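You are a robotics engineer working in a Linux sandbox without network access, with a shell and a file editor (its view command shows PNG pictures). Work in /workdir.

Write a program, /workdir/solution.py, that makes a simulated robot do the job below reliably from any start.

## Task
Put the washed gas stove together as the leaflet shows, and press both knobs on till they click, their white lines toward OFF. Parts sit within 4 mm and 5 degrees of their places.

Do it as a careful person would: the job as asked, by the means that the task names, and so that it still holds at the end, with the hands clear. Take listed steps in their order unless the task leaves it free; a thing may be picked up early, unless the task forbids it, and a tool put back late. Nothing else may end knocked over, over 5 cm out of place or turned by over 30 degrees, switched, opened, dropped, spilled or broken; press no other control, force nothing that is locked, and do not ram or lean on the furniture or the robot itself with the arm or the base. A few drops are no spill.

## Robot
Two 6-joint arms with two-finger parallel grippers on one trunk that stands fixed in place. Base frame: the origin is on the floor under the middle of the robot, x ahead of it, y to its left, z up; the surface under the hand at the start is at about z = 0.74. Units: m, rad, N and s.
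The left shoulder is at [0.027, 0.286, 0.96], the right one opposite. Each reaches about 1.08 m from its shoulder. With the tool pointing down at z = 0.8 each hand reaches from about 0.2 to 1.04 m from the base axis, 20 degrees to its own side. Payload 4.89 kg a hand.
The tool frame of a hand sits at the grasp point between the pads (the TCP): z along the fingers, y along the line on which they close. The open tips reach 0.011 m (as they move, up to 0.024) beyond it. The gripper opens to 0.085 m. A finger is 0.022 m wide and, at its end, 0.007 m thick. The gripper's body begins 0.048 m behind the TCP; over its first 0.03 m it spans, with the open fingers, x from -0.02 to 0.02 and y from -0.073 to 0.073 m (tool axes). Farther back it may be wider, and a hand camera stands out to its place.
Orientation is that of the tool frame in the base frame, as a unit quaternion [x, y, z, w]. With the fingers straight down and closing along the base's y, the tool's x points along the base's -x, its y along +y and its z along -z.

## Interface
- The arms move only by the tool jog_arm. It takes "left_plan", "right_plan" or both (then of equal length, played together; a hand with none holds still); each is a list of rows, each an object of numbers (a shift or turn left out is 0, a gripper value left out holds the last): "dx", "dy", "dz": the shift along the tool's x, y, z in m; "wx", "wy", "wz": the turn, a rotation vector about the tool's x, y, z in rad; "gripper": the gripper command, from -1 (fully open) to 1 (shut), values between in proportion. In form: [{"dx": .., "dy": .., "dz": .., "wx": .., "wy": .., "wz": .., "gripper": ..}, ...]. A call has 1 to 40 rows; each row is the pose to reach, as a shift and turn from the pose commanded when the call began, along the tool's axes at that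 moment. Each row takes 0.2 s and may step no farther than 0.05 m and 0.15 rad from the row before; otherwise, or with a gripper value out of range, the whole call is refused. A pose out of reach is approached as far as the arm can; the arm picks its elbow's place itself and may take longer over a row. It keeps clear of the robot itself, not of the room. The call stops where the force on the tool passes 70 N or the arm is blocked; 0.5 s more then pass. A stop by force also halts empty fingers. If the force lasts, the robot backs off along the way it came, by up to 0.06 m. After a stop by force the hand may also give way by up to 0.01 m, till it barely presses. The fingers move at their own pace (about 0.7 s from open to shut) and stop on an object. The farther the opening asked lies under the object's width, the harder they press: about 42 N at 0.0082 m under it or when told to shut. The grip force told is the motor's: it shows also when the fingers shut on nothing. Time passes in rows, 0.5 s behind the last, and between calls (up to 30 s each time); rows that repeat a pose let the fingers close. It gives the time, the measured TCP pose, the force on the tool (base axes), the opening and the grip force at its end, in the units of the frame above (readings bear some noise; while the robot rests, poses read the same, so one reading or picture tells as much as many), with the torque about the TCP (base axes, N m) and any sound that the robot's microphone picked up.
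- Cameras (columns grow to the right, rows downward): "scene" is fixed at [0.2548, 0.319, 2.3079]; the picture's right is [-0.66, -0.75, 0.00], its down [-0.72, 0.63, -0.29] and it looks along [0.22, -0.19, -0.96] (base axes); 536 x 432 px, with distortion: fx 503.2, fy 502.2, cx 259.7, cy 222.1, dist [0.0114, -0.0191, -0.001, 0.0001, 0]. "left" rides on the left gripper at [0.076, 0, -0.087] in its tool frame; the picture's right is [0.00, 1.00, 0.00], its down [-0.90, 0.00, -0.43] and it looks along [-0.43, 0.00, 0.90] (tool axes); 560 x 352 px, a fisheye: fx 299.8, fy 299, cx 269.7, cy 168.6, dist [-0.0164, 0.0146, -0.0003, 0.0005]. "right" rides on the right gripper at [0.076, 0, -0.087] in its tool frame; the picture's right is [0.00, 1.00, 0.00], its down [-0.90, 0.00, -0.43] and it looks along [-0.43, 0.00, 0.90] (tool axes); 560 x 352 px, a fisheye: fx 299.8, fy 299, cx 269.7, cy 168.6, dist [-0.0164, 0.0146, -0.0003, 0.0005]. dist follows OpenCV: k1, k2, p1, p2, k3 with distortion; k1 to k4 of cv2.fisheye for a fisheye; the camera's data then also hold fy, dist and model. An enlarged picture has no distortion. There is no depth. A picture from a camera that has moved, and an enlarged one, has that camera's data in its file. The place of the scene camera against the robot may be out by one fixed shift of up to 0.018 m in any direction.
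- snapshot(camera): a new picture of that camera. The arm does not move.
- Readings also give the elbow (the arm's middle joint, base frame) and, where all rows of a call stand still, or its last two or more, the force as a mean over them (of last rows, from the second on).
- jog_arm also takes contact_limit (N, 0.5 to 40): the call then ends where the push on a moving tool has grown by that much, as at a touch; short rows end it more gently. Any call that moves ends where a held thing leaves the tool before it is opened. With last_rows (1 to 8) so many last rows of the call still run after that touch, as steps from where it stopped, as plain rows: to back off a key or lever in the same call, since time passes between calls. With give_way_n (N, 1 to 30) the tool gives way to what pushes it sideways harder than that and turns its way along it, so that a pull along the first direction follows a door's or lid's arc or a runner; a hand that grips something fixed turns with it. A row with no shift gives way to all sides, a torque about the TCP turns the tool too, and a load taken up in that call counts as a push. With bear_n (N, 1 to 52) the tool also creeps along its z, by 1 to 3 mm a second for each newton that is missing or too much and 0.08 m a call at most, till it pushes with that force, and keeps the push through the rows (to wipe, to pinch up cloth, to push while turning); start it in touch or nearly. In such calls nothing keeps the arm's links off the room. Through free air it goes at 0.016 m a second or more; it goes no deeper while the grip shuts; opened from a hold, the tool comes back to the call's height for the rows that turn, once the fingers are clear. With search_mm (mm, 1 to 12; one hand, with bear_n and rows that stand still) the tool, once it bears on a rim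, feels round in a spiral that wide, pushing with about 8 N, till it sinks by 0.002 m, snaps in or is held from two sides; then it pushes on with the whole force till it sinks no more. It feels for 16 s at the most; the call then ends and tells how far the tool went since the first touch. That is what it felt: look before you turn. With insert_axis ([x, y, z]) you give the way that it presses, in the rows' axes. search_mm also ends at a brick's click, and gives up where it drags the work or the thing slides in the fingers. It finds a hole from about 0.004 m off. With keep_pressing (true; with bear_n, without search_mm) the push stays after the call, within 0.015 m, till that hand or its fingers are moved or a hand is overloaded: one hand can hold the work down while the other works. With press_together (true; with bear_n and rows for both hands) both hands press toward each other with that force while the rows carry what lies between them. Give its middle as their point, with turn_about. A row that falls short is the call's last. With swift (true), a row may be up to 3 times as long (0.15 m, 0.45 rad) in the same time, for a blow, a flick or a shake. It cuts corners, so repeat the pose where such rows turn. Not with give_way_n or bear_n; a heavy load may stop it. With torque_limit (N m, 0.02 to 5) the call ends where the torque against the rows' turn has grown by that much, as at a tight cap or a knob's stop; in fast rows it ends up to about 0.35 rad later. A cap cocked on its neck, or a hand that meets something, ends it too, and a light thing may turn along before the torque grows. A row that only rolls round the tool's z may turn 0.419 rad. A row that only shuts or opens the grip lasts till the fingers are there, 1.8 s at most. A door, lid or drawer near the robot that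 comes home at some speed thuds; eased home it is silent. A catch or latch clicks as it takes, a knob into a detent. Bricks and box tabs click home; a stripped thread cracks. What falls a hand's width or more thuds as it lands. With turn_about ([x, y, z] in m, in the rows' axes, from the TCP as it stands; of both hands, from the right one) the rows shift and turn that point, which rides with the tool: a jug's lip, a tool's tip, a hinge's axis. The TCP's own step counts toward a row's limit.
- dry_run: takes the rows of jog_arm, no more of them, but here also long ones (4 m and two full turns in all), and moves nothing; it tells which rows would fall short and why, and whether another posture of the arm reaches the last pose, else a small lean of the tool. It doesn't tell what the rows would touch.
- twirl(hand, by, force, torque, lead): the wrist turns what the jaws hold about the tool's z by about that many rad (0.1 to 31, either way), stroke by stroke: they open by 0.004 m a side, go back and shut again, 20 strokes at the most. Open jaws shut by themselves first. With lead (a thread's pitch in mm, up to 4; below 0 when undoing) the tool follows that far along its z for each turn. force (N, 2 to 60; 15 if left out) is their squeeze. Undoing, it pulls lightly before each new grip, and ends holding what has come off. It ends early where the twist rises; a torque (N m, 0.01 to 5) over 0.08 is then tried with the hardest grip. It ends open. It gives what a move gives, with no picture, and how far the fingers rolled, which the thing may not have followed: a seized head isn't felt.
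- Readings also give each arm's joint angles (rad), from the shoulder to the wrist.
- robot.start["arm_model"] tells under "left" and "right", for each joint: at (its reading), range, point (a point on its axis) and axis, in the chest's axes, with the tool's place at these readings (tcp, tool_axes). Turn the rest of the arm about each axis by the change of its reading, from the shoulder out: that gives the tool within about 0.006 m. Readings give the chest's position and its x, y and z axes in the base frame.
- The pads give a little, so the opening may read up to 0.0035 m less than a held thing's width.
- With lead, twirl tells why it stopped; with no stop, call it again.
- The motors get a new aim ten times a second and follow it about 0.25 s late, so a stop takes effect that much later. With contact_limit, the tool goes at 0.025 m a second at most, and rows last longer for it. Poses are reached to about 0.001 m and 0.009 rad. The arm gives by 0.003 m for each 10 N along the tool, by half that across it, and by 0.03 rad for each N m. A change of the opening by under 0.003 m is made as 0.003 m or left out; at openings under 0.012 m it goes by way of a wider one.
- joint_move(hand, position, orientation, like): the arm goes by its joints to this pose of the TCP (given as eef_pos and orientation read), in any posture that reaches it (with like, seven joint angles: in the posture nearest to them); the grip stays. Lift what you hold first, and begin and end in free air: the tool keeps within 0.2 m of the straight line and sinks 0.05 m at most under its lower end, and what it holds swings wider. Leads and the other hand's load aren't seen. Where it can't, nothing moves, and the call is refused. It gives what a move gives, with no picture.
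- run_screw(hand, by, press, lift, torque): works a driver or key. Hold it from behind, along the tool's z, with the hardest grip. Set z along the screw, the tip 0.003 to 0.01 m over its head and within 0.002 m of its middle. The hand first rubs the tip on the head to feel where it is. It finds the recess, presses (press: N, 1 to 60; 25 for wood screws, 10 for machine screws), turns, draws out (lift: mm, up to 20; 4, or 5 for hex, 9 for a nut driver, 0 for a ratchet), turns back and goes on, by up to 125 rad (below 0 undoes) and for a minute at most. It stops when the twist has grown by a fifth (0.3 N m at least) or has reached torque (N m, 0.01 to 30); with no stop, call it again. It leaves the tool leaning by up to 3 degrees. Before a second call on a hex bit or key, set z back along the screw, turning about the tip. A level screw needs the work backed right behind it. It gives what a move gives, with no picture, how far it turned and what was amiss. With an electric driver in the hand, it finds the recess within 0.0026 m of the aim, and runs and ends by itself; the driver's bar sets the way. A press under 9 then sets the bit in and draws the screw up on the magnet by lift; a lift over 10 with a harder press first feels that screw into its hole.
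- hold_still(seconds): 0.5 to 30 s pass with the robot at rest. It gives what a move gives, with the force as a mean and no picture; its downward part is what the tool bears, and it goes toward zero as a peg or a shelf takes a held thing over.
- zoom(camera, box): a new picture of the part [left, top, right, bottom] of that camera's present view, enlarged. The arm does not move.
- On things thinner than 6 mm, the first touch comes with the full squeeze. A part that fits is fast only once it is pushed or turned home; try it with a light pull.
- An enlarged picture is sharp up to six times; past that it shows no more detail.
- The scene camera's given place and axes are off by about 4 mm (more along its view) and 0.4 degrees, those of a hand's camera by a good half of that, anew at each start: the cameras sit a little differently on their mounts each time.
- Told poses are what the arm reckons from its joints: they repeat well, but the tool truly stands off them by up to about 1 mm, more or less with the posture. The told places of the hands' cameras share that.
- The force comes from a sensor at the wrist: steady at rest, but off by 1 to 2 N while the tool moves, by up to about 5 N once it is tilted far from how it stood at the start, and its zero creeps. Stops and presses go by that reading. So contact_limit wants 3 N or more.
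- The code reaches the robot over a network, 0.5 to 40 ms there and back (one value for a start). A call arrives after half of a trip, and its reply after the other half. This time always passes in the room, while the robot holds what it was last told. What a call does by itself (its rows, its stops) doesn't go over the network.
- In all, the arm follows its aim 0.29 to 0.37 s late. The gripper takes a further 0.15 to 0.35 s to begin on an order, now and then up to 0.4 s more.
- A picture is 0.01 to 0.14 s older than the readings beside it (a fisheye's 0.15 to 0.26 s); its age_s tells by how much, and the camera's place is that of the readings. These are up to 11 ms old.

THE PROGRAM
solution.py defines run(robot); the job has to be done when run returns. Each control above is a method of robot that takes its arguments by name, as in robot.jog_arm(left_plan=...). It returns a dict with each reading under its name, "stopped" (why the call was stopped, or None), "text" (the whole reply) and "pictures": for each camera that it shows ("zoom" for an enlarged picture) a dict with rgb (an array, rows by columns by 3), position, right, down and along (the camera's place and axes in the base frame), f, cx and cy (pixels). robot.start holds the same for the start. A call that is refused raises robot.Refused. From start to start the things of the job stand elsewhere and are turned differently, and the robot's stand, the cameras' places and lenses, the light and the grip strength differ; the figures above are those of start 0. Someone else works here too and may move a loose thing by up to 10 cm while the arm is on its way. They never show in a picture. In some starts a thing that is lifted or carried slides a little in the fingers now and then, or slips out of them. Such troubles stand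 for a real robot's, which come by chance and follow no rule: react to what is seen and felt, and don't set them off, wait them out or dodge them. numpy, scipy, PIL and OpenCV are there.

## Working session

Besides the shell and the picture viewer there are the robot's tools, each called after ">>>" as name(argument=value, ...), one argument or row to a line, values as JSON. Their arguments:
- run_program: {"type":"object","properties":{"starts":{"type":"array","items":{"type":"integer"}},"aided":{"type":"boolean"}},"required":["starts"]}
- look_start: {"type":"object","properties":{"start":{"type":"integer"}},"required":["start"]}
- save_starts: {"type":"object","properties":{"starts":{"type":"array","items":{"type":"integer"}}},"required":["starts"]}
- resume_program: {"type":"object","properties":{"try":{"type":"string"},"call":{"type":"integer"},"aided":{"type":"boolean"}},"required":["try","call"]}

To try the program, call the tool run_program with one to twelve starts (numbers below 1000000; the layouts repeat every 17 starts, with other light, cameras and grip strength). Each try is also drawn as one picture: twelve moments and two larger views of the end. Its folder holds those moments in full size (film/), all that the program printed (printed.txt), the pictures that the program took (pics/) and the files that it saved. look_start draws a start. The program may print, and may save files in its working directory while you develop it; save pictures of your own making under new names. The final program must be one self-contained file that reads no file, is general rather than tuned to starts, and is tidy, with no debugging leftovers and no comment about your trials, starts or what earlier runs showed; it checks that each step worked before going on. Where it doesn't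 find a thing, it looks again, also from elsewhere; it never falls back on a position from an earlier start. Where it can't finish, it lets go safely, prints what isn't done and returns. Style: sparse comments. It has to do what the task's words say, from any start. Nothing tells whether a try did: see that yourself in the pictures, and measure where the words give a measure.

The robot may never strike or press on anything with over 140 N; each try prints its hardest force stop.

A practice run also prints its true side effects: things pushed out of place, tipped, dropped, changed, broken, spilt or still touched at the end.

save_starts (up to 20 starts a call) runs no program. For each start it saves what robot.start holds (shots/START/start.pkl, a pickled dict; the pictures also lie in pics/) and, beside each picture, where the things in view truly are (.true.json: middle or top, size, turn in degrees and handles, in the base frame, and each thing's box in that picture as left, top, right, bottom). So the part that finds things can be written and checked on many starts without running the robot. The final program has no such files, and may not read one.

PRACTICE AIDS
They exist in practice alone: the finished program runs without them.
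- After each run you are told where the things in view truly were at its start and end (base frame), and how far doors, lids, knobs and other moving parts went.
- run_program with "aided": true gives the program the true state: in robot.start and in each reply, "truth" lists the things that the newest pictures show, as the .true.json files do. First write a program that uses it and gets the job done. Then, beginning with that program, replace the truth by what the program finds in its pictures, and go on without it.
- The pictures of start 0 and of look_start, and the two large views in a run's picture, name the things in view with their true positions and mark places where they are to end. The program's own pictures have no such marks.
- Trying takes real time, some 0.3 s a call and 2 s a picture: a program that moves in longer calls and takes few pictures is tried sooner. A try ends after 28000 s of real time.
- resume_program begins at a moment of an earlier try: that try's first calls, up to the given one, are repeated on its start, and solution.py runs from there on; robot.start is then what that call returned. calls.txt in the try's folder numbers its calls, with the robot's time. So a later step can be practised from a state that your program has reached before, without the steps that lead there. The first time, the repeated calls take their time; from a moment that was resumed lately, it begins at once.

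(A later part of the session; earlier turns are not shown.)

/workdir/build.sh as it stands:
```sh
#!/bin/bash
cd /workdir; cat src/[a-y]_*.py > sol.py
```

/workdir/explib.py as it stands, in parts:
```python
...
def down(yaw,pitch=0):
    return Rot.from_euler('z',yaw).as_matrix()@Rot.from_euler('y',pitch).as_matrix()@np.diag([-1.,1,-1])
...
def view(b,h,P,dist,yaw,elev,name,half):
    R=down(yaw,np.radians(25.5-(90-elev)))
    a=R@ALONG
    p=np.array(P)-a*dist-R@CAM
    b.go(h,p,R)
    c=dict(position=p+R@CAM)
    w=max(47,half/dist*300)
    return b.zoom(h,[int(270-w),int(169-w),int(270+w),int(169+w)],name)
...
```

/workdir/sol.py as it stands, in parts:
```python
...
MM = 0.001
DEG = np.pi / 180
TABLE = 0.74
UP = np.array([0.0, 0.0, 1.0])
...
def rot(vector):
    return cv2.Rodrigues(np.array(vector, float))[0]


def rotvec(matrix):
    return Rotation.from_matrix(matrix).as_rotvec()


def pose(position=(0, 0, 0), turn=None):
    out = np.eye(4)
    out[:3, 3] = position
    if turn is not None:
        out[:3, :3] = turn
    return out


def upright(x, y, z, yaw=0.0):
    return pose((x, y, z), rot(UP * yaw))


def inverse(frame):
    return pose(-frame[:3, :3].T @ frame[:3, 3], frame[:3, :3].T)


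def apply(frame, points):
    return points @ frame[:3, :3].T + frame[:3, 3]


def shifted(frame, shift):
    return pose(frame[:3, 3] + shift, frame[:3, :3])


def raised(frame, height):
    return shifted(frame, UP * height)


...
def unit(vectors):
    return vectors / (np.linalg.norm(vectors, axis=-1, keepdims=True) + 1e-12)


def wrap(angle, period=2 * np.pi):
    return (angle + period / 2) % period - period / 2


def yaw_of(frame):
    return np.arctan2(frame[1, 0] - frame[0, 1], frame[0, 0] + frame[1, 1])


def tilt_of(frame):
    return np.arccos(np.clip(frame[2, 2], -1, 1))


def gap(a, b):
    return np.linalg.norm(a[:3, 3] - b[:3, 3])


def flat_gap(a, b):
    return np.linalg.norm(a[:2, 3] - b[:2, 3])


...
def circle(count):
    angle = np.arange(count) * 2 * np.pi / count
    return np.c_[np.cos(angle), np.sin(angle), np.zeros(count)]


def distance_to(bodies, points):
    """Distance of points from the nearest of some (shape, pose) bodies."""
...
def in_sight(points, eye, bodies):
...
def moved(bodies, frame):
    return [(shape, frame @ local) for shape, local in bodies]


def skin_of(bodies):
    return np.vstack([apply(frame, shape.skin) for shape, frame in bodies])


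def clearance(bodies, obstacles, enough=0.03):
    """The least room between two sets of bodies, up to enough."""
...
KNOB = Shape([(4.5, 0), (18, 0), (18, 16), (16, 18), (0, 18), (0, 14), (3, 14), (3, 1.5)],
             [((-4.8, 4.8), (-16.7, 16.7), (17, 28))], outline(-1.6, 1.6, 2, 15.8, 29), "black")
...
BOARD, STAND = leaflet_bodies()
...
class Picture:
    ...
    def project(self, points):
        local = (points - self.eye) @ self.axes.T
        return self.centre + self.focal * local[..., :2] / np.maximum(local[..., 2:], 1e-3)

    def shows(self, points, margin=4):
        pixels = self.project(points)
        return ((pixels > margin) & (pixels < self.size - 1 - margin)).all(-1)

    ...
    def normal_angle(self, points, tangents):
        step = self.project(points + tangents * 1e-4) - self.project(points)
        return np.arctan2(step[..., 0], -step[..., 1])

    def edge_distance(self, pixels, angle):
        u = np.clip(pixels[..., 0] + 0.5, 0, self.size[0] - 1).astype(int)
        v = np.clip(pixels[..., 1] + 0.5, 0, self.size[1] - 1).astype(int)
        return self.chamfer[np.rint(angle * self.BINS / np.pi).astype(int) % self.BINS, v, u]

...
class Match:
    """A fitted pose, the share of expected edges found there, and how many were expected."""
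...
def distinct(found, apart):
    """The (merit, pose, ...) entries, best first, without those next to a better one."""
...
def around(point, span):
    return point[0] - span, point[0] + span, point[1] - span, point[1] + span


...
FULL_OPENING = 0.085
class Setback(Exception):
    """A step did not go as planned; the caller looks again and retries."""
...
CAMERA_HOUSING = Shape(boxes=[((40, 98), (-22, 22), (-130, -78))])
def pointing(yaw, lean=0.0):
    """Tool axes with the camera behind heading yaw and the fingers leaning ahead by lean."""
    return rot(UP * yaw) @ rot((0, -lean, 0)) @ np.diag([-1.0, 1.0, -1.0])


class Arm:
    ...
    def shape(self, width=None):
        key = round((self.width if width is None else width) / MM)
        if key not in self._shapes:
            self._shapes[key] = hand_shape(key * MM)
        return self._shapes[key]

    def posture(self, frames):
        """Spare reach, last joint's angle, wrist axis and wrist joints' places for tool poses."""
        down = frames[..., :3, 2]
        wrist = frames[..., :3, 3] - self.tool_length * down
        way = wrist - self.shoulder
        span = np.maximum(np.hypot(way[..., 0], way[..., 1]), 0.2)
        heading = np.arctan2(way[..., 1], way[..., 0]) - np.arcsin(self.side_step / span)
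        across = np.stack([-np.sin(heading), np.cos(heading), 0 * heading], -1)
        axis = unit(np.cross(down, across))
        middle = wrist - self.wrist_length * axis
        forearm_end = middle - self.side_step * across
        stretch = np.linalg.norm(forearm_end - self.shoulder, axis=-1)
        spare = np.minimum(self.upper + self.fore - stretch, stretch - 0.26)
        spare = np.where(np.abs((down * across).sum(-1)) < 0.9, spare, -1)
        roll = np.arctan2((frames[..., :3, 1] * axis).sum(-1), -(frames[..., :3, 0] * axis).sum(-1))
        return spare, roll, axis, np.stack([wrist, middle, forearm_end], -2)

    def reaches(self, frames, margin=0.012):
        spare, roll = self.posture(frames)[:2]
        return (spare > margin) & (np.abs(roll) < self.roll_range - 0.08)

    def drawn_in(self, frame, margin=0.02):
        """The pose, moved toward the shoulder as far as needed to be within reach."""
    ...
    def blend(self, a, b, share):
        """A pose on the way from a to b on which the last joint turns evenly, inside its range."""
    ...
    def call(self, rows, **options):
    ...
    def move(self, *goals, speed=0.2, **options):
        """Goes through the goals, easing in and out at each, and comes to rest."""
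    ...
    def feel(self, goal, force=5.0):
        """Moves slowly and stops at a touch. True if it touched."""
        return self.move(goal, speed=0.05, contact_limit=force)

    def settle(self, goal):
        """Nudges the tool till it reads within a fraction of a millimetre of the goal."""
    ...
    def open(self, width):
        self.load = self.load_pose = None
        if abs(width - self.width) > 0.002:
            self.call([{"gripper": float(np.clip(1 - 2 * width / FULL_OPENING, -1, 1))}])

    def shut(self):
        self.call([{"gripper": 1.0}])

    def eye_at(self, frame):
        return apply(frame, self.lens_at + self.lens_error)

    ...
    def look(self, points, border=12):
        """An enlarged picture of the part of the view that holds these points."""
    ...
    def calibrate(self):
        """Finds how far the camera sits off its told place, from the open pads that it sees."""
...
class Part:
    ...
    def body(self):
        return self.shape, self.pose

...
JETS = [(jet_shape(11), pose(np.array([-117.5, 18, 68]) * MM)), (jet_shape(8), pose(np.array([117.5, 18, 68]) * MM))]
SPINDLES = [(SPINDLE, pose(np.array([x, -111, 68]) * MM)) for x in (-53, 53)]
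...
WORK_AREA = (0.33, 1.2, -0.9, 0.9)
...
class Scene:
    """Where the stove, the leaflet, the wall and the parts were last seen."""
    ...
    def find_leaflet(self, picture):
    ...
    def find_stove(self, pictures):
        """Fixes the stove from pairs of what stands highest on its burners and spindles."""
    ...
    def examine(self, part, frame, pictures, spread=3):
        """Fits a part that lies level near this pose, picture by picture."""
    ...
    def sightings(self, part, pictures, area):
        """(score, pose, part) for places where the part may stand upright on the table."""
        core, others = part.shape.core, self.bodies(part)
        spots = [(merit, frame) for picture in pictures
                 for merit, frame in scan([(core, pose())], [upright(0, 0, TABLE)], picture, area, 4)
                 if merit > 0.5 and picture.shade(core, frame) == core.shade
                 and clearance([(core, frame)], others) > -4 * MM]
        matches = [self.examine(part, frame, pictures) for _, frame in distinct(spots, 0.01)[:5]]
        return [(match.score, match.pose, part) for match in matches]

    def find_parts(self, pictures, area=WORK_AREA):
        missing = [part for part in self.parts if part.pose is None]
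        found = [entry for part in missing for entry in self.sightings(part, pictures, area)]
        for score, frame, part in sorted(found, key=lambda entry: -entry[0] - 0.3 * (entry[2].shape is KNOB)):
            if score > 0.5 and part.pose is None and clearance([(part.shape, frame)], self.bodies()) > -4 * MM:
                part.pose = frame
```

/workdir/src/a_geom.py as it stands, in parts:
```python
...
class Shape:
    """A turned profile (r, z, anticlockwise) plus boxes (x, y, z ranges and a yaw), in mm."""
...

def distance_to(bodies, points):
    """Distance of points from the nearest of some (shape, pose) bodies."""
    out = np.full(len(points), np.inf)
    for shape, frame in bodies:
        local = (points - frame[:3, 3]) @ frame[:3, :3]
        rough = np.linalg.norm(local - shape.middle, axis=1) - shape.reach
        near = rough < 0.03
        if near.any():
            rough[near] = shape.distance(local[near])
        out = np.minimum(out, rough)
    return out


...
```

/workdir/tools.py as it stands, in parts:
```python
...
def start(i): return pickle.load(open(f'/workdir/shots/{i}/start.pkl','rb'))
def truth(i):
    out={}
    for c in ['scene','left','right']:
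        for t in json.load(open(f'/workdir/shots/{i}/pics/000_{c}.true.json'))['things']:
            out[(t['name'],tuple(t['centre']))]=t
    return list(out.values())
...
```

```bash
cd /workdir && python3 - <<'E'
s=open('src/f_scene.py').read()
old=s[s.index("    def find_parts(self"):]
new='''    def has_room_for(self, part, frame):
        middle = apply(frame, part.shape.middle)
        return (all(np.linalg.norm(other.middle - middle) > 0.012 or other.shape.reach > 2 * part.shape.reach
                    or part.shape.reach > 2 * other.shape.reach
                    for other in self.parts if other.pose is not None and other is not part)
                and clearance([(part.shape, frame)], self.bodies(part)) > -4 * MM)

    def candidates(self, pictures, area=WORK_AREA):
        """(score, pose, part) for all that may be a missing part, the likeliest first."""
        missing = [part for part in self.parts if part.pose is None]
        seen = {shape: self.sightings(part, pictures, area) for shape, part in {p.shape: p for p in missing}.items()}
        found = [(match.score, match.pose, part) for part in missing for match in seen[part.shape]]
        return sorted(found, key=lambda entry: -entry[0] - 0.3 * (entry[2].shape is KNOB and entry[0] > 0.6))

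    def find_wall(self, pictures):
        """The wall stands a hand's width beyond the table's right edge."""
        outermost = min([part.middle[1] - part.shape.radius for part in self.parts if part.pose is not None] + [-0.4])
        ys = outermost - np.arange(0.01, 0.4, 0.002)
        points = np.stack(np.meshgrid(np.linspace(0.55, 1.0, 30), ys, [TABLE]), -1)[:, :, 0]
        hits, shown = np.zeros(len(ys)), np.zeros(len(ys))
        for picture in pictures:
            inside = picture.shows(points)
            away = picture.edge_distance(picture.project(points), picture.normal_angle(points, np.eye(3)[0]))
            hits, shown = hits + (inside & (away < 3)).sum(1), shown + inside.sum(1)
        edge = ys[hits > 0.5 * np.maximum(shown, 20)]
        self.wall = edge[0] - 0.11 if len(edge) else outermost - 0.19
'''
s=s.replace(old,new)
s=s.replace('''        """(score, pose, part) for places where the part may stand upright on the table."""''','''        """Matches for places where the part may stand upright on the table."""''')
s=s.replace('''        matches = [self.examine(part, frame, pictures) for _, frame in distinct(spots, 0.01)[:5]]
        return [(match.score, match.pose, part) for match in matches]
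''','''        matches = [self.examine(part, frame, pictures) for _, frame in distinct(spots, 0.01)[:5]]
        return [match for match in matches if match.score > 0.35]
''')
open('src/f_scene.py','w').write(s)
s=open('src/d_arm.py').read()
s=s.replace('''    def posture(self, frames):''','''    def bodies(self, frame, width=None):
        load = [(self.load.shape, frame @ self.load_pose)] if self.load else []
        return [(self.shape(width), frame), (CAMERA_HOUSING, frame)] + load

    def posture(self, frames):''')
open('src/d_arm.py','w').write(s)
E
cat > src/g_plan.py <<'E'


# ---------------------------------------------------------------- planning

LINK_RADIUS = 0.062
LOOK_HEIGHT = 0.08
CARRY_HEIGHT = TABLE + 0.08


class Plan:
    def __init__(self, cost, arm, grip, pick, place, target):
        self.cost, self.arm, self.grip, self.pick, self.place, self.target = cost, arm, grip, pick, place, target


class Planner:
    def __init__(self, scene):
        self.scene = scene

    def room(self, arm, frame, obstacles, width=None):
        """Clearance of the hand, its load and the wrist; the leaflet and the wall get a wider berth."""
        bodies, joints = arm.bodies(frame, width), arm.posture(frame)[3]
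        room = min(clearance(bodies, obstacles), joints[:, 1].min() - LINK_RADIUS - self.scene.wall,
                   distance_to(obstacles, joints).min() - LINK_RADIUS, joints[:, 2].min() - LINK_RADIUS - TABLE,
                   skin_of(bodies)[:, 1].min() - self.scene.wall - 0.02)
        if self.scene.leaflet is not None:
            room = min(room, clearance(bodies, moved([BOARD, STAND], self.scene.leaflet), 0.04) - 0.01)
        return room

    def best_pose(self, arm, frames, width, obstacles, lift, limit):
        """(cost, pose) of the easiest of some tool poses that can be reached from straight above."""
        spare, roll, _, joints = arm.posture(frames)
        above = frames.copy()
        above[:, 2, 3] += 0.045
        costs = 0.4 * np.abs(roll) + 20 * np.maximum(0.05 - spare, 0)
        costs += 20 * np.maximum(self.scene.wall + LINK_RADIUS + 0.04 - joints[..., 1].min(1), 0)
        costs[~(arm.reaches(frames) & arm.reaches(above))] = np.inf
        best = limit, None
        for k in np.argsort(costs):
            if costs[k] >= best[0]:
                break
            if skin_of(arm.bodies(frames[k], width)[:2])[:, 2].min() < TABLE + 0.8 * MM:
                continue
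            low = self.room(arm, raised(frames[k], lift), obstacles, width)
            if low > 0.8 * MM:
                high = min(self.room(arm, raised(frames[k], z), obstacles, width) for z in (0.015, 0.035, 0.06))
                cost = costs[k] + 200 * max(0.012 - high, 0)
                if high > 2 * MM and cost < best[0]:
                    best = cost, frames[k]
        return best

    def plan(self, part, targets, arms, grips=None):
        """The easiest way to take a part from where it lies to one of the targets."""
        obstacles, best = self.scene.bodies(part), None
        for grip, arm in itertools.product(sorted(grips or part.grips, key=lambda grip: grip.cost), arms):
            limit = (best.cost if best else 50) - grip.cost
            cost, pick = self.best_pose(arm, part.pose @ part.spins @ grip.frame, grip.opening, obstacles, 0, limit)
            for target in targets if pick is not None else ():
                more, place = self.best_pose(arm, target @ part.spins @ grip.frame, grip.opening, obstacles,
                                             min(part.slack, 4 * MM), limit - cost)
                if place is not None:
                    total = grip.cost + cost + more + flat_gap(pick, place)
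                    if not best or total < best.cost:
                        best = Plan(total, arm, grip, pick, place, target)
        return best

    def route(self, arm, goal):
        """Stops on the way to the goal: up as far as needed, across, and down."""
        obstacles = self.scene.bodies(arm.load)
        hang = max(frame[2, 3] - skin_of(arm.bodies(frame))[:, 2].min() for frame in (arm.aim, goal))
        for extra, pull in itertools.product((0, 0.015, 0.03, 0.05, 0.07, 0.1, 0.14, 0.2, 0.27), (0, 0.12)):
            level = CARRY_HEIGHT + hang + extra
            stops = [arm.drawn_in(raised(frame, max(level - frame[2, 3], 0)), 0.011) for frame in (arm.aim, goal)]
            if pull:
                stops.insert(1, shifted(arm.blend(*stops, 0.5), (-pull, 0, 0)))
                if stops[1][0, 3] < 0.5 or extra < 0.05:
                    continue
            if all(self.is_free(arm, a, b, obstacles) for a, b in zip(stops, stops[1:])):
                return stops + [goal]
        raise Setback("no free way for the arm")

    def is_free(self, arm, a, b, obstacles):
        count = int(gap(a, b) / 0.015 + abs(arm.posture(a)[1] - arm.posture(b)[1]) / 0.15) + 2
        frames = [arm.blend(a, b, share) for share in np.linspace(0, 1, count)]
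        return (arm.posture(np.array(frames))[0].min() > 0.005
                and all(self.room(arm, frame, obstacles) > 0.01 for frame in frames[::-1]))

    def view_of(self, arm, place, bodies, rise):
        """A pose near and turned like place from which the camera sees the bodies past the load."""
        obstacles, views = self.scene.bodies(arm.load), []
        points = skin_of(bodies)
        points = points[::len(points) // 120 + 1]
        ahead, aside = unit(-place[:3, 0] * (1, 1, 0)), unit(place[:3, 1] * (1, 1, 0))
        for forward, side, up in itertools.product((0, 0.025, 0.05, 0.075), (0, -0.07, 0.07), (0, 0.03, 0.06)):
            frame = shifted(place, ahead * forward + aside * side + UP * (rise + up))
            if arm.reaches(frame):
                pixels = arm.pixels(frame, points)
                seen = ((pixels > 6) & (pixels < arm.picture_size - 6)).all(1)
                seen &= in_sight(points, arm.eye_at(frame), arm.bodies(frame)[::2])
                views.append((seen.mean() - 1.5 * (forward + abs(side) + up), frame))
        for _, frame in sorted(views, key=lambda view: -view[0]):
            if self.room(arm, frame, obstacles) > 0.011:
                return frame
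        return arm.drawn_in(raised(place, rise + 0.06))
E
cat > src/h_job.py <<'E'


# ---------------------------------------------------------------- job

SURVEY_HEIGHT = 1.07
SURE = 0.6
LIKELY = 0.45


class Job:
    def __init__(self, robot):
        self.left, self.right = self.arms = Arm(robot, "left"), Arm(robot, "right")
        self.scene = Scene()
        self.planner = Planner(self.scene)
        self.active = None

    # moving

    def rest_pose(self, arm):
        return pose((0.48, 0.42 * arm.outward, SURVEY_HEIGHT), pointing(0))

    def go(self, arm, goal):
        if self.active not in (None, arm):
            self.go(self.active, self.rest_pose(self.active))
        self.active = arm
        arm.move(*self.planner.route(arm, goal), speed=0.15 if arm.load else 0.22)

    def rise(self, arm, height):
        arm.move(arm.drawn_in(raised(arm.aim, height), 0.011), speed=0.1)

    def look_at(self, arm, bodies, border=0.012):
        points = skin_of(bodies)[::3]
        return arm.look(np.vstack([points + shift * border for shift in circle(4)]), 2)

    def arm_for(self, point):
        return self.left if point[1] > -0.02 else self.right

    # finding

    def begin(self):
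        for arm in self.arms:
            arm.open(FULL_OPENING)
            arm.move(raised(arm.aim, max(SURVEY_HEIGHT - arm.aim[2, 3], 0)), self.rest_pose(arm))
            for x in (0, 0.1, 0.2):
                if x:
                    arm.move(shifted(self.rest_pose(arm), (x, 0, 0)))
                if arm.calibrate():
                    break
        pictures = self.survey()
        if not self.scene.find_stove(pictures):
            pictures += self.survey(offset=-0.06)
            if not self.scene.find_stove(pictures):
                raise Setback("the stove was not found")
        for y in (0, -0.1, 0.15):
            self.go(self.left, pose((0.58, y, SURVEY_HEIGHT), pointing(0, 45 * DEG)))
            corners = [(x, y + side, z) for x, z in ((0.83, TABLE), (1.1, 1.05)) for side in (-0.36, 0.36)]
            if self.scene.find_leaflet(self.left.look(corners)):
                break
        self.adopt(self.scene.candidates(pictures))
        self.scene.find_wall(pictures)
        for part in self.scene.parts:
            part.home = part.pose

    def survey(self, offset=0.0):
        pictures = []
        for y, xs in ((-0.42, (0.56, 0.72, 0.88)), (0.42, (0.56, 0.72, 0.88)), (0, (0.76, 0.56))):
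            arm = self.arm_for((0, y))
            for x in xs:
                self.go(arm, arm.drawn_in(pose((x + offset, y - offset * np.sign(y), SURVEY_HEIGHT), pointing(0))))
                x, y_now = arm.aim[:2, 3]
                pictures += [arm.look([(x + dx, y_now + side * dy, TABLE) for dx in (-0.12, 0.2) for dy in (-0.06, 0.33)], 4)
                             for side in (1, -1)]
        return pictures

    def overlook(self, point, height=0.2):
        """Brings a camera over the point and returns its arm."""
        arm = self.arm_for(point)
        heading = np.arctan2(*(point - arm.shoulder)[1::-1])
        for lean, more in itertools.product((0, 15, 30), (0, 0.05, 0.1, 0.16)):
            turn = pointing(heading, lean * DEG)
            sight = turn @ unit(np.array([-0.2, 0, 1]))
            frame = pose(point - sight * (height + more) - turn @ arm.lens_at, turn)
            if arm.reaches(frame) and self.planner.room(arm, frame, self.scene.bodies()) > 0.015:
                break
        self.go(arm, arm.drawn_in(frame))
        return arm

    def adopt(self, candidates):
        """Takes sure sightings as they are and looks at doubtful ones from close by."""
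        for sure in (True, False):
            for score, frame, part in candidates:
                if (score > SURE) == sure and part.pose is None and self.scene.has_room_for(part, frame):
                    match = Match(frame, score)
                    if not sure:
                        arm = self.overlook(apply(frame, part.shape.middle))
                        match = self.scene.examine(part, frame, [self.look_at(arm, [(part.shape, frame)])])
                    if match.score > LIKELY:
                        part.pose = match.pose

    def search(self, part, near):
        part.pose = None
        arm = self.overlook(near, 0.32)
        pictures = [arm.look(near + circle(8) * 0.17)]
        self.adopt(self.scene.candidates(pictures, around(near, 0.2)))
        if part.pose is None:
            self.adopt(self.scene.candidates(self.survey()))
        if part.pose is None:
            raise Setback(f"the {part.name} was not found")

    # handling

    def free_seats(self, part):
        taken = [other.seat for other in self.scene.parts if other.seat is not None and other.shape is part.shape]
        return [seat for seat in part.seats if not any(seat is other for other in taken)]

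    def pick_up(self, part, targets):
        plan = self.planner.plan(part, targets, self.arms)
        if not plan:
            raise Setback(f"no grip on the {part.name}")
        arm = plan.arm
        self.go(arm, arm.drawn_in(raised(plan.pick, LOOK_HEIGHT)))
        arm.open(plan.grip.opening)
        match = self.scene.examine(part, part.pose, [self.look_at(arm, [part.body])], 4)
        if match.score < LIKELY:
            raise Setback(f"the {part.name} is not where it was")
        part.pose = match.pose
        plan = self.planner.plan(part, targets, [arm])
        if not plan:
            raise Setback(f"no grip on the {part.name}")
        arm.open(plan.grip.opening)
        above = raised(plan.pick, 0.045)
        self.go(arm, above)
        arm.settle(above)
        if arm.feel(plan.pick):
            raise Setback(f"touched something on the way to the {part.name}")
        arm.shut()
        if arm.width < 1.2 * MM or abs(arm.width - plan.grip.width) > 4.5 * MM:
            raise Setback(f"missed the {part.name}")
        arm.load, arm.load_pose = part, inverse(arm.tool) @ part.pose
        return plan

    def measure_load(self, arm):
        part, tool = arm.load, arm.tool
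        picture = self.look_at(arm, [(part.shape, tool @ arm.load_pose)], 0.008)
        for spread in ((2, 1.5, 2, 2, 3, 2), (6, 2, 6, 4, 10, 4)):
            match = fit([(part.shape, pose())], tool @ arm.load_pose, [picture], spread, axes=tool[:3, :3], tries=3000)
            if match.score > LIKELY:
                arm.load_pose = inverse(tool) @ match.pose
                return
        raise Setback(f"the {part.name} is not seen in the fingers")

    def under(self, seat):
        """What the stove carries at a seat, lowest first, in the stove's frame."""
        bodies = JETS + SPINDLES + [(part.shape, part.seat) for part in self.scene.parts if part.seat is not None]
        return [body for body in bodies if flat_gap(body[1], seat) < 0.01]

    def sight_seat(self, arm, plan, seat):
        stack, stove = self.under(seat), self.scene.stove
        part = arm.load
        mate = stack[:1] if len(stack) < 3 else stack[-1:] if part.round else stack[1:]
        self.go(arm, self.planner.view_of(arm, plan.place, moved(mate, stove), part.depth + 0.02))
        picture = self.look_at(arm, moved(mate, stove))
        others = [(part.shape, arm.tool @ arm.load_pose)] + moved([body for body in stack if not any(body is m for m in mate)], stove)
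        match = fit(mate, stove, [picture], (3, 3, 0, 0, 0, 0), others)
        if match.score < 0.35:
            raise Setback(f"the seat of the {part.name} is not seen")
        return match.pose @ seat

    def levelled(self, arm, target):
        """The tool pose that puts the load on the target with the least turning."""
        part, held = arm.load, arm.aim @ arm.load_pose
        if part.round:
            turn = np.cross(held[:3, 2], target[:3, 2])
            turn = rot(unit(turn) * np.arccos(np.clip(held[:3, 2] @ target[:3, 2], -1, 1)))
            target = pose(target[:3, 3], turn @ held[:3, :3])
        else:
            target = max(target @ part.spins, key=lambda frame: np.sum(frame[:3, :3] * held[:3, :3]))
        return target @ inverse(arm.load_pose)

    def insert(self, arm, plan, target):
        part = arm.load
        obstacles = self.scene.bodies(part)
        clear = part.depth + 0.007
        self.go(arm, raised(shifted(plan.place, target[:3, 3] - plan.target[:3, 3]), clear))
        for shift in np.vstack([np.zeros((2, 3)), circle(4) * 2 * MM]):
            self.measure_load(arm)
            goal = shifted(self.levelled(arm, target), shift)
            stop = next((z for z in np.arange(-1.5, 5, 0.5) * MM if clearance(
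                arm.bodies(raised(goal, z), plan.grip.opening)[:2], obstacles) > 0.5 * MM), 5 * MM)
            arm.settle(raised(goal, clear))
            touched = arm.feel(raised(goal, stop), 4.0)
            short = arm.tool[2, 3] - goal[2, 3]
            if not touched or short < part.slack:
                return goal
            arm.move(raised(goal, clear), speed=0.05)
        raise Setback(f"the {part.name} does not go in")

    def press(self, arm, goal):
        for force in (20, 35, 50):
            arm.call([{}] * 8, bear_n=force)
            print(arm.reading["text"], [k for k in arm.reading if "left_" not in k and "right_" not in k], arm.tool[2, 3] - goal[2, 3])
            if "click" in arm.reading["text"]:
                break
        arm.aim = arm.tool

    def check_seated(self, arm, part, target):
        picture = self.look_at(arm, [(part.shape, target)])
        match = fit([(part.shape, pose())], target, [picture], (2, 2, 2, 2, 2, 0 if part.round else 3),
                    self.scene.bodies(part))
        off = inverse(target) @ match.pose
        return match

    def install(self, part):
        seats = self.free_seats(part)
        targets = [self.scene.stove @ seat for seat in seats]
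        plan = self.pick_up(part, targets)
        seat = next(seat for seat, target in zip(seats, targets) if target is plan.target)
        arm = plan.arm
        target = self.sight_seat(arm, plan, seat)
        goal = self.insert(arm, plan, target)
        if part.shape is KNOB:
            self.press(arm, goal)
        arm.open(plan.grip.opening)
        part.pose, part.seat = target, seat
        self.rise(arm, LOOK_HEIGHT)
        self.check_seated(arm, part, target)

    def recover(self, part):
        arm = self.active
        near = arm.tool[:3, 3] if arm.load else None if part.pose is None else part.middle
        if arm.load:
            arm.load = None
        arm.open(max(arm.width, 0.03))
        self.rise(arm, 0.05)
        self.search(part, np.r_[near[:2], TABLE] if near is not None else np.array([0.7, 0.4, TABLE]))

    def run(self):
        self.begin()
        for part in self.scene.parts:
            for attempt in range(3):
                try:
                    if attempt or part.pose is None:
                        self.recover(part)
                    self.install(part)
                    break
                except Setback as setback:
                    print(part.name, setback)
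        self.go(self.active, self.rest_pose(self.active))


def run(robot):
    Job(robot).run()
E
cat > dev_spy.py <<'E'


import pickle as _pk, time as _time, sys as _sys
class Spy:
    def __init__(s, robot): s.r=robot; s.start=robot.start; s.Refused=robot.Refused; s.truth={}; s.n=0; s.np=0; s.t=0; s.note(robot.start)
    def note(s, rep):
        kn=[t for t in rep.get('truth',[]) or [] if 'knob' in t['name']]
        for t in rep.get('truth',[]) or []:
            if 'knob' not in t['name']: s.truth[t['name']]=t
        if kn: s.knobs=kn
        s.t=rep.get('time',s.t)
        return rep
    def __getattr__(s,k):
        def f(**a):
            s.n+=1; s.np+=k=='zoom'
            s.last=s.note(getattr(s.r,k)(**a))
            if s.last.get('stopped') and 'as much as was asked' not in s.last['stopped']: log('STOP',s.last['stopped'][:200])
            for key in s.last:
                if 'sound' in key or 'hear' in key: log('SOUND',key,s.last[key])
            return s.last
        return f
SPY=None
def log(*a): print('[%d p%d %.0fs]'%(SPY.n,SPY.np,SPY.t),*a)
def mm(v): return '('+' '.join('%.1f'%x for x in np.array(v)*1000)+')'
def dg(v): return '('+' '.join('%.1f'%x for x in np.array(v)/DEG)+')'
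def err(part,frame):
    mid=apply(frame,part.shape.middle)
    c=getattr(SPY,'knobs',[]) if part.shape is KNOB else [SPY.truth[part.name]] if part.name in SPY.truth else []
    if not c: return ''
    t=min(c,key=lambda t:np.linalg.norm(mid-t['centre']))
    return 'err'+mm(mid-t['centre'])+' tilt %.1f/%s'%(tilt_of(frame)/DEG,t['tilt'])+('' if part.round else ' dyaw %.1f'%(wrap(yaw_of(frame)-t['yaw']*DEG,2*np.pi/len(part.spins))/DEG))
FITS=[]
_fit=fit
def fit(bodies,start,pictures,*a,**k):
    m=_fit(bodies,start,pictures,*a,**k); FITS.append((m,start)); del FITS[:-5]; return m
def hook(cls,name):
    def deco(after):
        orig=getattr(cls,name)
        def f(self,*a,**k):
            try: r=orig(self,*a,**k)
            except Setback as e:
                if not getattr(e,'told',0): e.told=1; log('!!',name,type(e).__name__,e,'lastfit %.2f'%FITS[-1][0].score)
                raise
            after(self,r,*a); return r
        setattr(cls,name,f)
    return deco
@hook(Job,'begin')
def _(j,r):
    sc=j.scene; log('begin',[mm(a.lens_error) for a in j.arms],'stove',mm(sc.stove[:2,3]),dg([yaw_of(sc.stove)]),'leaf',sc.leaflet is not None and mm(sc.leaflet[:2,3]),'wall %.3f'%sc.wall,'missing',[p.name for p in sc.parts if p.pose is None],'cpu %.0f'%_time.process_time())
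@hook(Job,'pick_up')
def _(j,p,part,*a):
    log('PICK',part.name,p.arm.side,'cost %.1f/%.1f'%(p.cost,p.grip.cost),'roll',dg([p.arm.posture(p.pick)[1],p.arm.posture(p.place)[1]]),'w %.1f'%(p.arm.width*1000),'fit %.2f'%FITS[-1][0].score,err(part,part.pose),'off',mm(p.arm.tool[:3,3]-p.pick[:3,3]))
@hook(Job,'sight_seat')
def _(j,t,arm,plan,seat):
    log('  seat %.2f n%d'%(FITS[-1][0].score,FITS[-1][0].count),mm((t-j.scene.stove@seat)[:3,3]),'view',mm(arm.aim[:3,3]-plan.place[:3,3]))
@hook(Job,'measure_load')
def _(j,r,arm):
    m,s=FITS[-1]; T=arm.tool; sh=arm.load.shape
    log('  load %.2f n%d'%(m.score,m.count),'shift',mm((apply(m.pose,sh.middle)-apply(s,sh.middle))@T[:3,:3]),'turn',dg(rotvec(m.pose[:3,:3]@s[:3,:3].T)@T[:3,:3]),err(arm.load,m.pose))
@hook(Arm,'feel')
def _(arm,r,goal,*a):
    if r or arm.load: log('  feel',r,mm(arm.tool[:3,3]-goal[:3,3]),np.round(arm.reading[arm.side+'_wrist_force'],1))
@hook(Job,'insert')
def _(j,goal,arm,plan,target): log('  inserted short %.1f'%((arm.tool-goal)[2,3]*1000))
@hook(Job,'check_seated')
def _(j,r,arm,part,target):
    m,s=FITS[-1]; log('  check %.2f n%d'%(m.score,m.count),mm((m.pose-target)[:3,3]),dg(rotvec(m.pose[:3,:3]@target[:3,:3].T)),err(part,m.pose))
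@hook(Job,'search')
def _(j,r,part,*a): log('FOUND',part.name,mm(part.middle),err(part,part.pose))
_run=run
def run(robot):
    global SPY
    SPY=Spy(robot); _run(SPY); log('END cpu %.0f'%_time.process_time())
E
cat > dev.sh <<'E'
#!/bin/bash
cd /workdir; ./build.sh; cat sol.py dev_spy.py > solution.py; python3 -c "import solution"
E
chmod +x dev.sh; ./dev.sh
cat > t8.py <<'E'
from tools import *
from sol import *
import time,sys
class R: pass
def world(i):
    r=R(); r.start=start(i); j=Job(r); sc=j.scene; T=truth(i); kn=[t for t in T if 'knob' in t['name']]
    S=[t for t in T if 'gas' in t['name']][0]; sc.stove=upright(*S['centre'][:2],TABLE,S['yaw']*DEG)
    for p in sc.parts:
        c=[t for t in T if t['name']==p.name] or ([kn.pop()] if kn and p.shape is KNOB else [])
        if c: p.pose=upright(*c[0]['centre'][:2],TABLE,0 if p.round else c[0]['yaw']*DEG)
    sc.wall=min(p.middle[1] for p in sc.parts if p.pose is not None)-0.21
    return j
if __name__=='__main__':
  for i in range(int(sys.argv[1]),int(sys.argv[2])):
    j=world(i); sc=j.scene; out=[]; t0=time.time()
    for p in sc.parts:
        if p.pose is None: out.append('?'); continue
        seats=j.free_seats(p); tg=[sc.stove@s for s in seats]
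        pl=j.planner.plan(p,tg,j.arms)
        if not pl: out.append('NONE:'+p.name); continue
        out.append('%s%.1f/%.1f'%(pl.arm.side[0],pl.cost,pl.grip.cost)); p.pose=pl.target; p.seat=[s for s,t in zip(seats,tg) if t is pl.target][0]
    print(i,' '.join(out),round(time.time()-t0,1))
E
export OMP_NUM_THREADS=1; python3 t8.py 0 8 > o1.txt 2>&1 & OMP_NUM_THREADS=1 python3 t8.py 8 17 > o2.txt 2>&1; wait; cat o1.txt o2.txt
```

```text
0 l0.3/0.0 r0.3/0.0 l1.4/0.8 r1.4/0.8 l0.5/0.0 r0.5/0.0 l1.7/0.8 r0.5/0.0 l0.7/0.0 r0.8/0.0 r2.0/0.0 l1.1/0.0 0.4
1 r2.0/0.0 r0.3/0.0 NONE:large burner base r1.2/0.8 NONE:large flame ring r0.6/0.0 NONE:large burner cap r1.4/0.8 l2.4/1.6 r1.4/0.0 r1.3/0.0 l1.3/0.0 0.7
2 l0.3/0.0 r0.4/0.0 l2.0/0.8 r2.6/0.8 l0.5/0.0 r0.4/0.0 l0.5/0.0 r0.5/0.0 l0.8/0.0 r0.7/0.0 r1.8/0.0 l1.3/0.0 0.4
3 l0.4/0.0 r0.4/0.0 l1.5/0.8 r1.9/0.8 l0.6/0.0 r0.3/0.0 l0.6/0.0 r0.5/0.0 l0.8/0.0 r0.9/0.0 r0.6/0.0 l1.8/0.0 0.6
4 l0.3/0.0 r0.3/0.0 l1.9/0.8 r2.0/0.8 l0.5/0.0 r0.5/0.0 l0.4/0.0 r0.6/0.0 l0.8/0.0 r0.8/0.0 r1.0/0.0 l3.2/1.6 0.5
5 l0.4/0.0 NONE:small drip pan l1.5/0.8 NONE:small burner base l0.6/0.0 NONE:small flame ring l0.5/0.0 NONE:small burner cap l0.8/0.0 NONE:small pan support r1.6/0.0 NONE:second knob 1.0
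6 l0.3/0.0 r0.3/0.0 l1.4/0.8 r1.4/0.8 l0.6/0.0 r0.4/0.0 l0.5/0.0 r0.6/0.0 l0.7/0.0 r0.8/0.0 r1.7/0.8 l1.6/0.0 0.4
7 l0.4/0.0 NONE:small drip pan l1.3/0.8 NONE:small burner base l0.6/0.0 l3.0/1.6 l0.5/0.0 NONE:small burner cap l1.0/0.0 r2.5/1.6 r1.8/0.0 NONE:second knob 0.8
8 l0.3/0.0 r0.3/0.0 l1.5/0.8 r1.5/0.8 l0.4/0.0 r0.4/0.0 l0.5/0.0 r0.4/0.0 l0.7/0.0 r0.7/0.0 r1.0/0.0 l1.3/0.0 0.5
9 l0.4/0.0 r0.5/0.0 l1.5/0.8 r1.8/0.8 l1.0/0.0 r0.5/0.0 l0.4/0.0 r0.7/0.0 l0.7/0.0 r0.8/0.0 r1.4/0.0 l1.2/0.0 0.5
10 l0.4/0.0 r0.3/0.0 l1.5/0.8 r1.4/0.8 l1.5/0.8 r0.4/0.0 l1.0/0.0 r0.5/0.0 l0.9/0.0 r0.9/0.0 r1.1/0.0 l1.1/0.0 0.4
11 l0.3/0.0 r0.4/0.0 l1.6/0.8 r1.3/0.8 l0.5/0.0 r0.6/0.0 l1.0/0.0 r1.2/0.8 l0.8/0.0 r0.6/0.0 r0.7/0.0 l0.8/0.0 0.4
12 l0.4/0.0 r0.3/0.0 l1.5/0.8 r1.4/0.8 l0.4/0.0 r0.5/0.0 l0.4/0.0 r0.6/0.0 l0.7/0.0 r0.7/0.0 r1.0/0.0 NONE:second knob 0.6
13 l0.4/0.0 r0.9/0.0 l1.7/0.8 r1.3/0.8 l0.5/0.0 r0.3/0.0 l0.5/0.0 r0.4/0.0 l0.8/0.0 r0.7/0.0 r1.7/0.0 l1.1/0.0 0.5
14 l0.3/0.0 r0.8/0.0 l2.2/0.8 r1.3/0.8 l2.4/0.8 r0.5/0.0 l0.5/0.0 r0.6/0.0 l0.9/0.0 r0.7/0.0 r1.5/0.0 l1.0/0.0 0.6
15 l0.3/0.0 r0.6/0.0 l1.6/0.8 r1.3/0.8 l0.5/0.0 r0.3/0.0 l0.6/0.0 r0.4/0.0 l1.6/0.0 r1.3/0.0 r0.9/0.0 l0.8/0.0 0.4
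16 l0.4/0.0 NONE:small drip pan l1.4/0.8 NONE:small burner base l1.9/0.8 NONE:small flame ring l1.3/0.8 NONE:small burner cap l1.2/0.0 r2.6/0.8 r3.4/2.3 NONE:second knob 0.8
```

```bash
cd /workdir && cat > t9.py <<'E'
from t8 import *
j=world(5); sc=j.scene; p=sc.parts[1]; a=j.right
tg=sc.stove@p.seats[0]; print(tg[:3,3],a.shoulder,np.linalg.norm((tg[:3,3]-a.shoulder)[:2]))
for g in p.grips:
    F=tg@p.spins@g.frame; print(np.round(a.posture(F)[0],3)); print(j.planner.best_pose(a,F,g.opening,sc.bodies(p),.003,50)[0], j.planner.best_pose(a,p.pose@p.spins@g.frame,g.opening,sc.bodies(p),0,50)[0])
j=world(0); sc=j.scene; p=sc.parts[2]; a=j.left
for g in p.grips:
    F=p.pose@g.frame; print(np.round(F[:3,3],4),j.planner.room(a,F,sc.bodies(p),g.opening),j.planner.best_pose(a,p.pose@p.spins@g.frame,g.opening,sc.bodies(p),0,50)[0])
    F=sc.stove@p.seats[0]@p.spins@g.frame; print('  ',j.planner.best_pose(a,F,g.opening,sc.bodies(p),0.004,50)[0])
E
python3 t9.py
```

```text
[0.88797481 0.10118349 0.81      ] [ 0.06   -0.42    0.9601] 0.9783529605106455
[-0.111 -0.086 -0.058 -0.031 -0.005  0.017  0.033  0.043  0.045  0.039
  0.026  0.006 -0.018 -0.045 -0.073 -0.1   -0.124 -0.144 -0.158 -0.166
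 -0.168 -0.162 -0.151 -0.133]
50 0.04420698678496285
[-0.078 -0.049 -0.021  0.005  0.026  0.042  0.05   0.05   0.041  0.025
  0.002 -0.025 -0.055 -0.084 -0.112 -0.136 -0.155 -0.168 -0.174 -0.173
 -0.165 -0.15  -0.13  -0.106]
50 50
[-0.018 -0.045 -0.073 -0.1   -0.124 -0.144 -0.158 -0.166 -0.168 -0.162
 -0.151 -0.133 -0.111 -0.086 -0.058 -0.031 -0.005  0.017  0.033  0.043
  0.045  0.039  0.026  0.006]
50 0.03229587046909641
[ 0.016 -0.008 -0.035 -0.064 -0.093 -0.12  -0.142 -0.16  -0.171 -0.175
 -0.172 -0.162 -0.145 -0.123 -0.097 -0.068 -0.038 -0.01   0.015  0.034
  0.046  0.051  0.047  0.035]
50 50
[0.541  0.496  0.7698] 0.03 0.03531409823284848
   50
[0.5396 0.496  0.7697] 0.03 0.037795899554979945
   0.21643445475946474
[0.5383 0.496  0.7695] 0.03 0.13310225431679756
   0.10793833420787985
[0.5367 0.496  0.7697] 0.03 0.28624605789625035
   0.10891454674860782
```

```bash
cd /workdir && cat > t9.py <<'E'
from t8 import *
j=world(0); sc=j.scene; p=sc.parts[2]; a=j.left
g=p.grips[0]
F=sc.stove@p.seats[0]@p.spins@g.frame; print(a.posture(F)[:2])
for z in (0.004,0.015,0.035): print([round(j.planner.room(a,raised(f,z),sc.bodies(p),g.opening),4) for f in F[:8]])
print([ (round(clearance(a.bodies(raised(F[0],.004),g.opening),[b]),4)) for b in sc.bodies(p)])
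E
python3 t9.py
```

```text
(array([0.2393269, 0.2393269, 0.2393269, 0.2393269, 0.2393269, 0.2393269,
       0.2393269, 0.2393269, 0.2393269, 0.2393269, 0.2393269, 0.2393269,
       0.2393269, 0.2393269, 0.2393269, 0.2393269, 0.2393269, 0.2393269,
       0.2393269, 0.2393269, 0.2393269, 0.2393269, 0.2393269, 0.2393269]), array([ 1.29836544,  1.03656605,  0.77476667,  0.51296728,  0.25116789,
       -0.0106315 , -0.27243089, -0.53423027, -0.79602966, -1.05782905,
       -1.31962844, -1.58142782, -1.84322721, -2.1050266 , -2.36682599,
       -2.62862538, -2.89042476,  3.13096116,  2.86916177,  2.60736238,
        2.34556299,  2.0837636 ,  1.82196422,  1.56016483]))
[np.float64(-0.0049), np.float64(-0.0049), np.float64(-0.0049), np.float64(-0.0049), np.float64(-0.0049), np.float64(-0.0049), np.float64(-0.0049), np.float64(-0.0049)]
[np.float64(0.0054), np.float64(0.0054), np.float64(0.0054), np.float64(0.0054), np.float64(0.0054), np.float64(0.0054), np.float64(0.0054), np.float64(0.0054)]
[np.float64(0.0243), np.float64(0.0243), np.float64(0.0243), np.float64(0.0243), np.float64(0.0243), np.float64(0.0243), np.float64(0.0243), np.float64(0.0243)]
[np.float64(0.021), np.float64(0.0268), 0.03, 0.03, 0.03, 0.03, 0.03, 0.03, 0.03, 0.03, 0.03, 0.03, 0.03, 0.03, 0.03, 0.03]
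```

```bash
cd /workdir && python3 - <<'E'
s=open('src/a_geom.py').read()
s=s.replace('''def distance_to(bodies, points):
    """Distance of points from the nearest of some (shape, pose) bodies."""''','''def distance_to(bodies, points, exact=0.04):
    """Distance of points from the nearest of some (shape, pose) bodies; a lower bound beyond exact."""''').replace("near = rough < 0.03","near = rough < exact")
open('src/a_geom.py','w').write(s)
s=open('src/g_plan.py').read()
s=s.replace("distance_to(obstacles, joints).min()","distance_to(obstacles, joints, 0.1).min()")
open('src/g_plan.py','w').write(s)
E
./dev.sh; export OMP_NUM_THREADS=1; python3 t8.py 0 8 > o1.txt 2>&1 & OMP_NUM_THREADS=1 python3 t8.py 8 17 > o2.txt 2>&1; wait; cat o1.txt o2.txt
```

```text
0 l0.3/0.0 r0.3/0.0 l0.4/0.0 r0.5/0.0 l0.5/0.0 r0.5/0.0 l1.7/0.8 r0.5/0.0 l0.7/0.0 r0.8/0.0 r2.0/0.0 l1.1/0.0 0.3
1 r0.6/0.0 r0.3/0.0 l2.3/1.6 r0.4/0.0 l2.1/1.6 r0.6/0.0 l2.3/1.6 r0.5/0.0 l2.4/1.6 r1.4/0.0 r1.3/0.0 l1.3/0.0 0.4
2 l0.3/0.0 l0.3/0.0 l0.5/0.0 r2.6/0.8 l0.5/0.0 r0.4/0.0 l0.5/0.0 r0.5/0.0 l0.8/0.0 r0.7/0.0 r1.8/0.0 l1.3/0.0 0.3
3 l0.4/0.0 r0.4/0.0 l0.4/0.0 r0.5/0.0 l0.6/0.0 r0.3/0.0 l0.6/0.0 r0.5/0.0 l0.8/0.0 r0.9/0.0 r0.6/0.0 l1.8/0.0 0.3
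4 l0.3/0.0 r0.3/0.0 l0.4/0.0 r0.6/0.0 l0.5/0.0 r0.5/0.0 l0.4/0.0 r0.6/0.0 l0.8/0.0 r0.8/0.0 r1.0/0.0 l1.0/0.0 0.3
5 l0.4/0.0 l0.8/0.0 l0.7/0.0 l1.7/0.8 l0.6/0.0 r3.2/2.4 l0.5/0.0 r2.9/2.4 l0.8/0.0 r3.3/2.4 r1.6/0.0 l2.0/0.0 0.5
6 l0.3/0.0 r0.3/0.0 l0.5/0.0 r0.4/0.0 l0.6/0.0 r0.4/0.0 l0.5/0.0 r0.6/0.0 l0.7/0.0 r0.8/0.0 r0.9/0.0 l1.6/0.0 0.3
7 l0.4/0.0 r0.9/0.0 l0.5/0.0 r2.6/1.6 l0.6/0.0 l1.5/0.8 l0.5/0.0 r2.4/1.6 l1.0/0.0 r2.5/1.6 r1.8/0.0 l1.2/0.0 0.3
8 l0.3/0.0 r0.3/0.0 l0.4/0.0 r0.4/0.0 l0.4/0.0 r0.4/0.0 l0.5/0.0 r0.4/0.0 l0.7/0.0 r0.7/0.0 r1.0/0.0 l1.3/0.0 0.3
9 r0.4/0.0 r0.5/0.0 l0.5/0.0 r0.5/0.0 l1.0/0.0 r0.5/0.0 l0.4/0.0 r0.7/0.0 l0.7/0.0 r0.8/0.0 r1.4/0.0 l1.2/0.0 0.3
10 l0.4/0.0 r0.3/0.0 l0.5/0.0 r0.4/0.0 l1.5/0.8 r0.4/0.0 l1.0/0.0 r0.5/0.0 l0.9/0.0 r0.9/0.0 r1.1/0.0 l1.1/0.0 0.3
11 l0.3/0.0 r0.4/0.0 l0.6/0.0 r0.5/0.0 l0.5/0.0 r0.6/0.0 l1.0/0.0 r1.2/0.8 l0.8/0.0 r0.6/0.0 r0.7/0.0 l0.8/0.0 0.3
12 l0.3/0.0 r0.3/0.0 l0.5/0.0 r0.5/0.0 l0.4/0.0 r0.5/0.0 l0.4/0.0 r0.6/0.0 l0.7/0.0 r0.7/0.0 r1.0/0.0 l3.2/1.6 0.3
13 l0.4/0.0 r0.4/0.0 l0.6/0.0 r0.5/0.0 l0.5/0.0 l0.3/0.0 l0.5/0.0 r0.4/0.0 l0.8/0.0 r0.7/0.0 r1.7/0.0 l1.1/0.0 0.3
14 l0.3/0.0 r0.5/0.0 l0.8/0.0 r0.3/0.0 r0.3/0.0 r0.5/0.0 l0.5/0.0 l0.3/0.0 l0.9/0.0 r0.7/0.0 r1.5/0.0 l1.0/0.0 0.3
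15 l0.3/0.0 r0.5/0.0 l0.6/0.0 r0.4/0.0 l0.5/0.0 r0.3/0.0 l0.6/0.0 r0.4/0.0 l1.6/0.0 r1.3/0.0 r0.9/0.0 l0.8/0.0 0.3
16 l0.4/0.0 l0.7/0.0 l0.6/0.0 r2.3/1.6 l1.9/0.8 r3.3/2.4 l0.3/0.0 r2.4/1.6 l1.2/0.0 r2.6/0.8 r3.0/2.3 l1.0/0.0 0.4
```

```bash
cd /workdir && python3 - <<'E'
s=open('src/g_plan.py').read()
s=s.replace('''CARRY_HEIGHT = TABLE + 0.08
''','''CARRY_HEIGHT = TABLE + 0.08
SURVEY_HEIGHT = 1.07
RESTING_ARM = Shape(boxes=[((-400, 120), (-130, 130), (-40, 450))])


def rest_pose(outward):
    return pose((0.42, 0.42 * outward, SURVEY_HEIGHT), pointing(0))
''')
s=s.replace('''        bodies, joints = arm.bodies(frame, width), arm.posture(frame)[3]
''','''        bodies, joints = arm.bodies(frame, width), arm.posture(frame)[3]
        obstacles = obstacles + [(RESTING_ARM, pose(rest_pose(-arm.outward)[:3, 3]))]
''')
s=s.replace('''        costs[~(arm''','''        costs += 4 * np.maximum(-arm.outward * frames[:, 1, 3] - 0.1, 0)
        costs[~(arm''')
open('src/g_plan.py','w').write(s)
s=open('src/h_job.py').read()
s=s.replace('SURVEY_HEIGHT = 1.07\n','').replace('''    def rest_pose(self, arm):
        return pose((0.48, 0.42 * arm.outward, SURVEY_HEIGHT), pointing(0))

''','').replace("self.rest_pose(self.active)","rest_pose(self.active.outward)").replace("self.rest_pose(arm)","rest_pose(arm.outward)")
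s=s.replace('''            for x in (0, 0.1, 0.2):
                if x:
                    arm.move(shifted(rest_pose(arm.outward), (x, 0, 0)))
                if arm.calibrate():
                    break
''','''        for arm, x in itertools.product(self.arms, (0.06, 0.16, 0.26)):
            if not arm.lens_error.any():
                self.go(arm, shifted(rest_pose(arm.outward), (x, 0, 0)))
                arm.calibrate()
''')
open('src/h_job.py','w').write(s)
E
./dev.sh
```

```text
(no output)
```

>>> run_program(
  starts=[0],
  aided=true,
)

```text
start 0: the program crashed; ended at 10 s after 4 calls; force stops 0; side effects: none; picture: runs/008_start0/film.png
truly, at the start (base frame, m): gas stove middle [0.667, 0.026, 0.783], turned -87.0 degrees; large drip pan middle [0.592, 0.352, 0.748], turned -90.0 degrees; large burner base middle [0.541, 0.496, 0.753], turned -100.0 degrees; large flame ring middle [0.761, 0.599, 0.749], turned -50.0 degrees; large burner cap middle [0.989, 0.478, 0.748], turned 75.0 degrees; large pan support middle [0.788, 0.369, 0.771], turned -101.0 degrees; small drip pan middle [0.605, -0.349, 0.748], turned -163.0 degrees; small burner base middle [0.631, -0.543, 0.753], turned 177.0 degrees; small flame ring middle [0.769, -0.471, 0.749], turned 113.0 degrees; small burner cap middle [0.502, -0.481, 0.748], turned -47.0 degrees; small pan support middle [0.8, -0.358, 0.771], turned -92.0 degrees; stove knob middle [0.887, 0.617, 0.754], turned -29.0 degrees; stove knob middle [0.943, -0.348, 0.754], turned 105.0 degrees
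truly, at the end (base frame, m): gas stove middle [0.667, 0.026, 0.783], turned -87.0 degrees; large drip pan middle [0.592, 0.352, 0.748], turned -90.0 degrees; large burner base middle [0.541, 0.496, 0.753], turned -100.0 degrees; large flame ring middle [0.761, 0.599, 0.749], turned -50.0 degrees; large burner cap middle [0.989, 0.478, 0.748], turned 75.0 degrees; large pan support middle [0.788, 0.369, 0.771], turned -101.0 degrees; small drip pan middle [0.605, -0.349, 0.748], turned -163.0 degrees; small burner base middle [0.631, -0.543, 0.753], turned 177.0 degrees; small flame ring middle [0.769, -0.471, 0.749], turned 113.0 degrees; small burner cap middle [0.502, -0.481, 0.748], turned -47.0 degrees; small pan support middle [0.8, -0.358, 0.771], turned -92.0 degrees; stove knob middle [0.887, 0.617, 0.754], turned -29.0 degrees; stove knob middle [0.943, -0.348, 0.754], turned 105.0 degrees
Traceback (most recent call last):
  File "solution.py", line 1461, in run
    SPY=Spy(robot); _run(SPY); log('END cpu %.0f'%_time.process_time())
                    ~~~~^^^^^
  File "solution.py", line 1388, in run
    Job(robot).run()
    ~~~~~~~~~~~~~~^^
  File "solution.py", line 1374, in run
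    self.begin()
    ~~~~~~~~~~^^
  File "solution.py", line 1428, in f
    try: r=orig(self,*a,**k)
           ~~~~^^^^^^^^^^^^^
  File "solution.py", line 1184, in begin
    arm.calibrate()
    ~~~~~~~~~~~~~^^
  File "solution.py", line 797, in calibrate
    match = fit([(pads, pose())], tool, [picture], (3, 3, 4, 0, 0, 0), tool[:3, :3], tries=4000)
  File "solution.py", line 1423, in fit
    m=_fit(bodies,start,pictures,*a,**k); FITS.append((m,start)); del FITS[:-5]; return m
  File "solution.py", line 464, in fit
    views = [(picture, *picture.contour(moved(bodies, frame), others)) for picture in pictures]
                        ~~~~~~~~~~~~~~~^^^^^^^^^^^^^^^^^^^^^^^^^^^^^^
  File "solution.py", line 420, in contour
    return self.unhidden(rows[self.shows(rows[:, :3])], list(bodies) + list(others) + self.hand)
           ~~~~~~~~~~~~~^^^^^^^^^^^^^^^^^^^^^^^^^^^^^^^^^^^^^^^^^^^^^^^^^^^^^^^^^^^^^^^^^^^^^^^^
  File "solution.py", line 414, in unhidden
    rows = rows[in_sight(rows[:, :3] + rows[:, 6:9] * 0.45 * MM, self.eye, bodies)]
                ~~~~~~~~^^^^^^^^^^^^^^^^^^^^^^^^^^^^^^^^^^^^^^^^^^^^^^^^^^^^^^^^^^
  File "solution.py", line 227, in in_sight
    bodies = [(shape, frame) for shape, frame in bodies if len(points) and (np.linalg.norm(
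                                 ^^^^^^^^^^^^
ValueError: too many values to unpack (expected 2)
```

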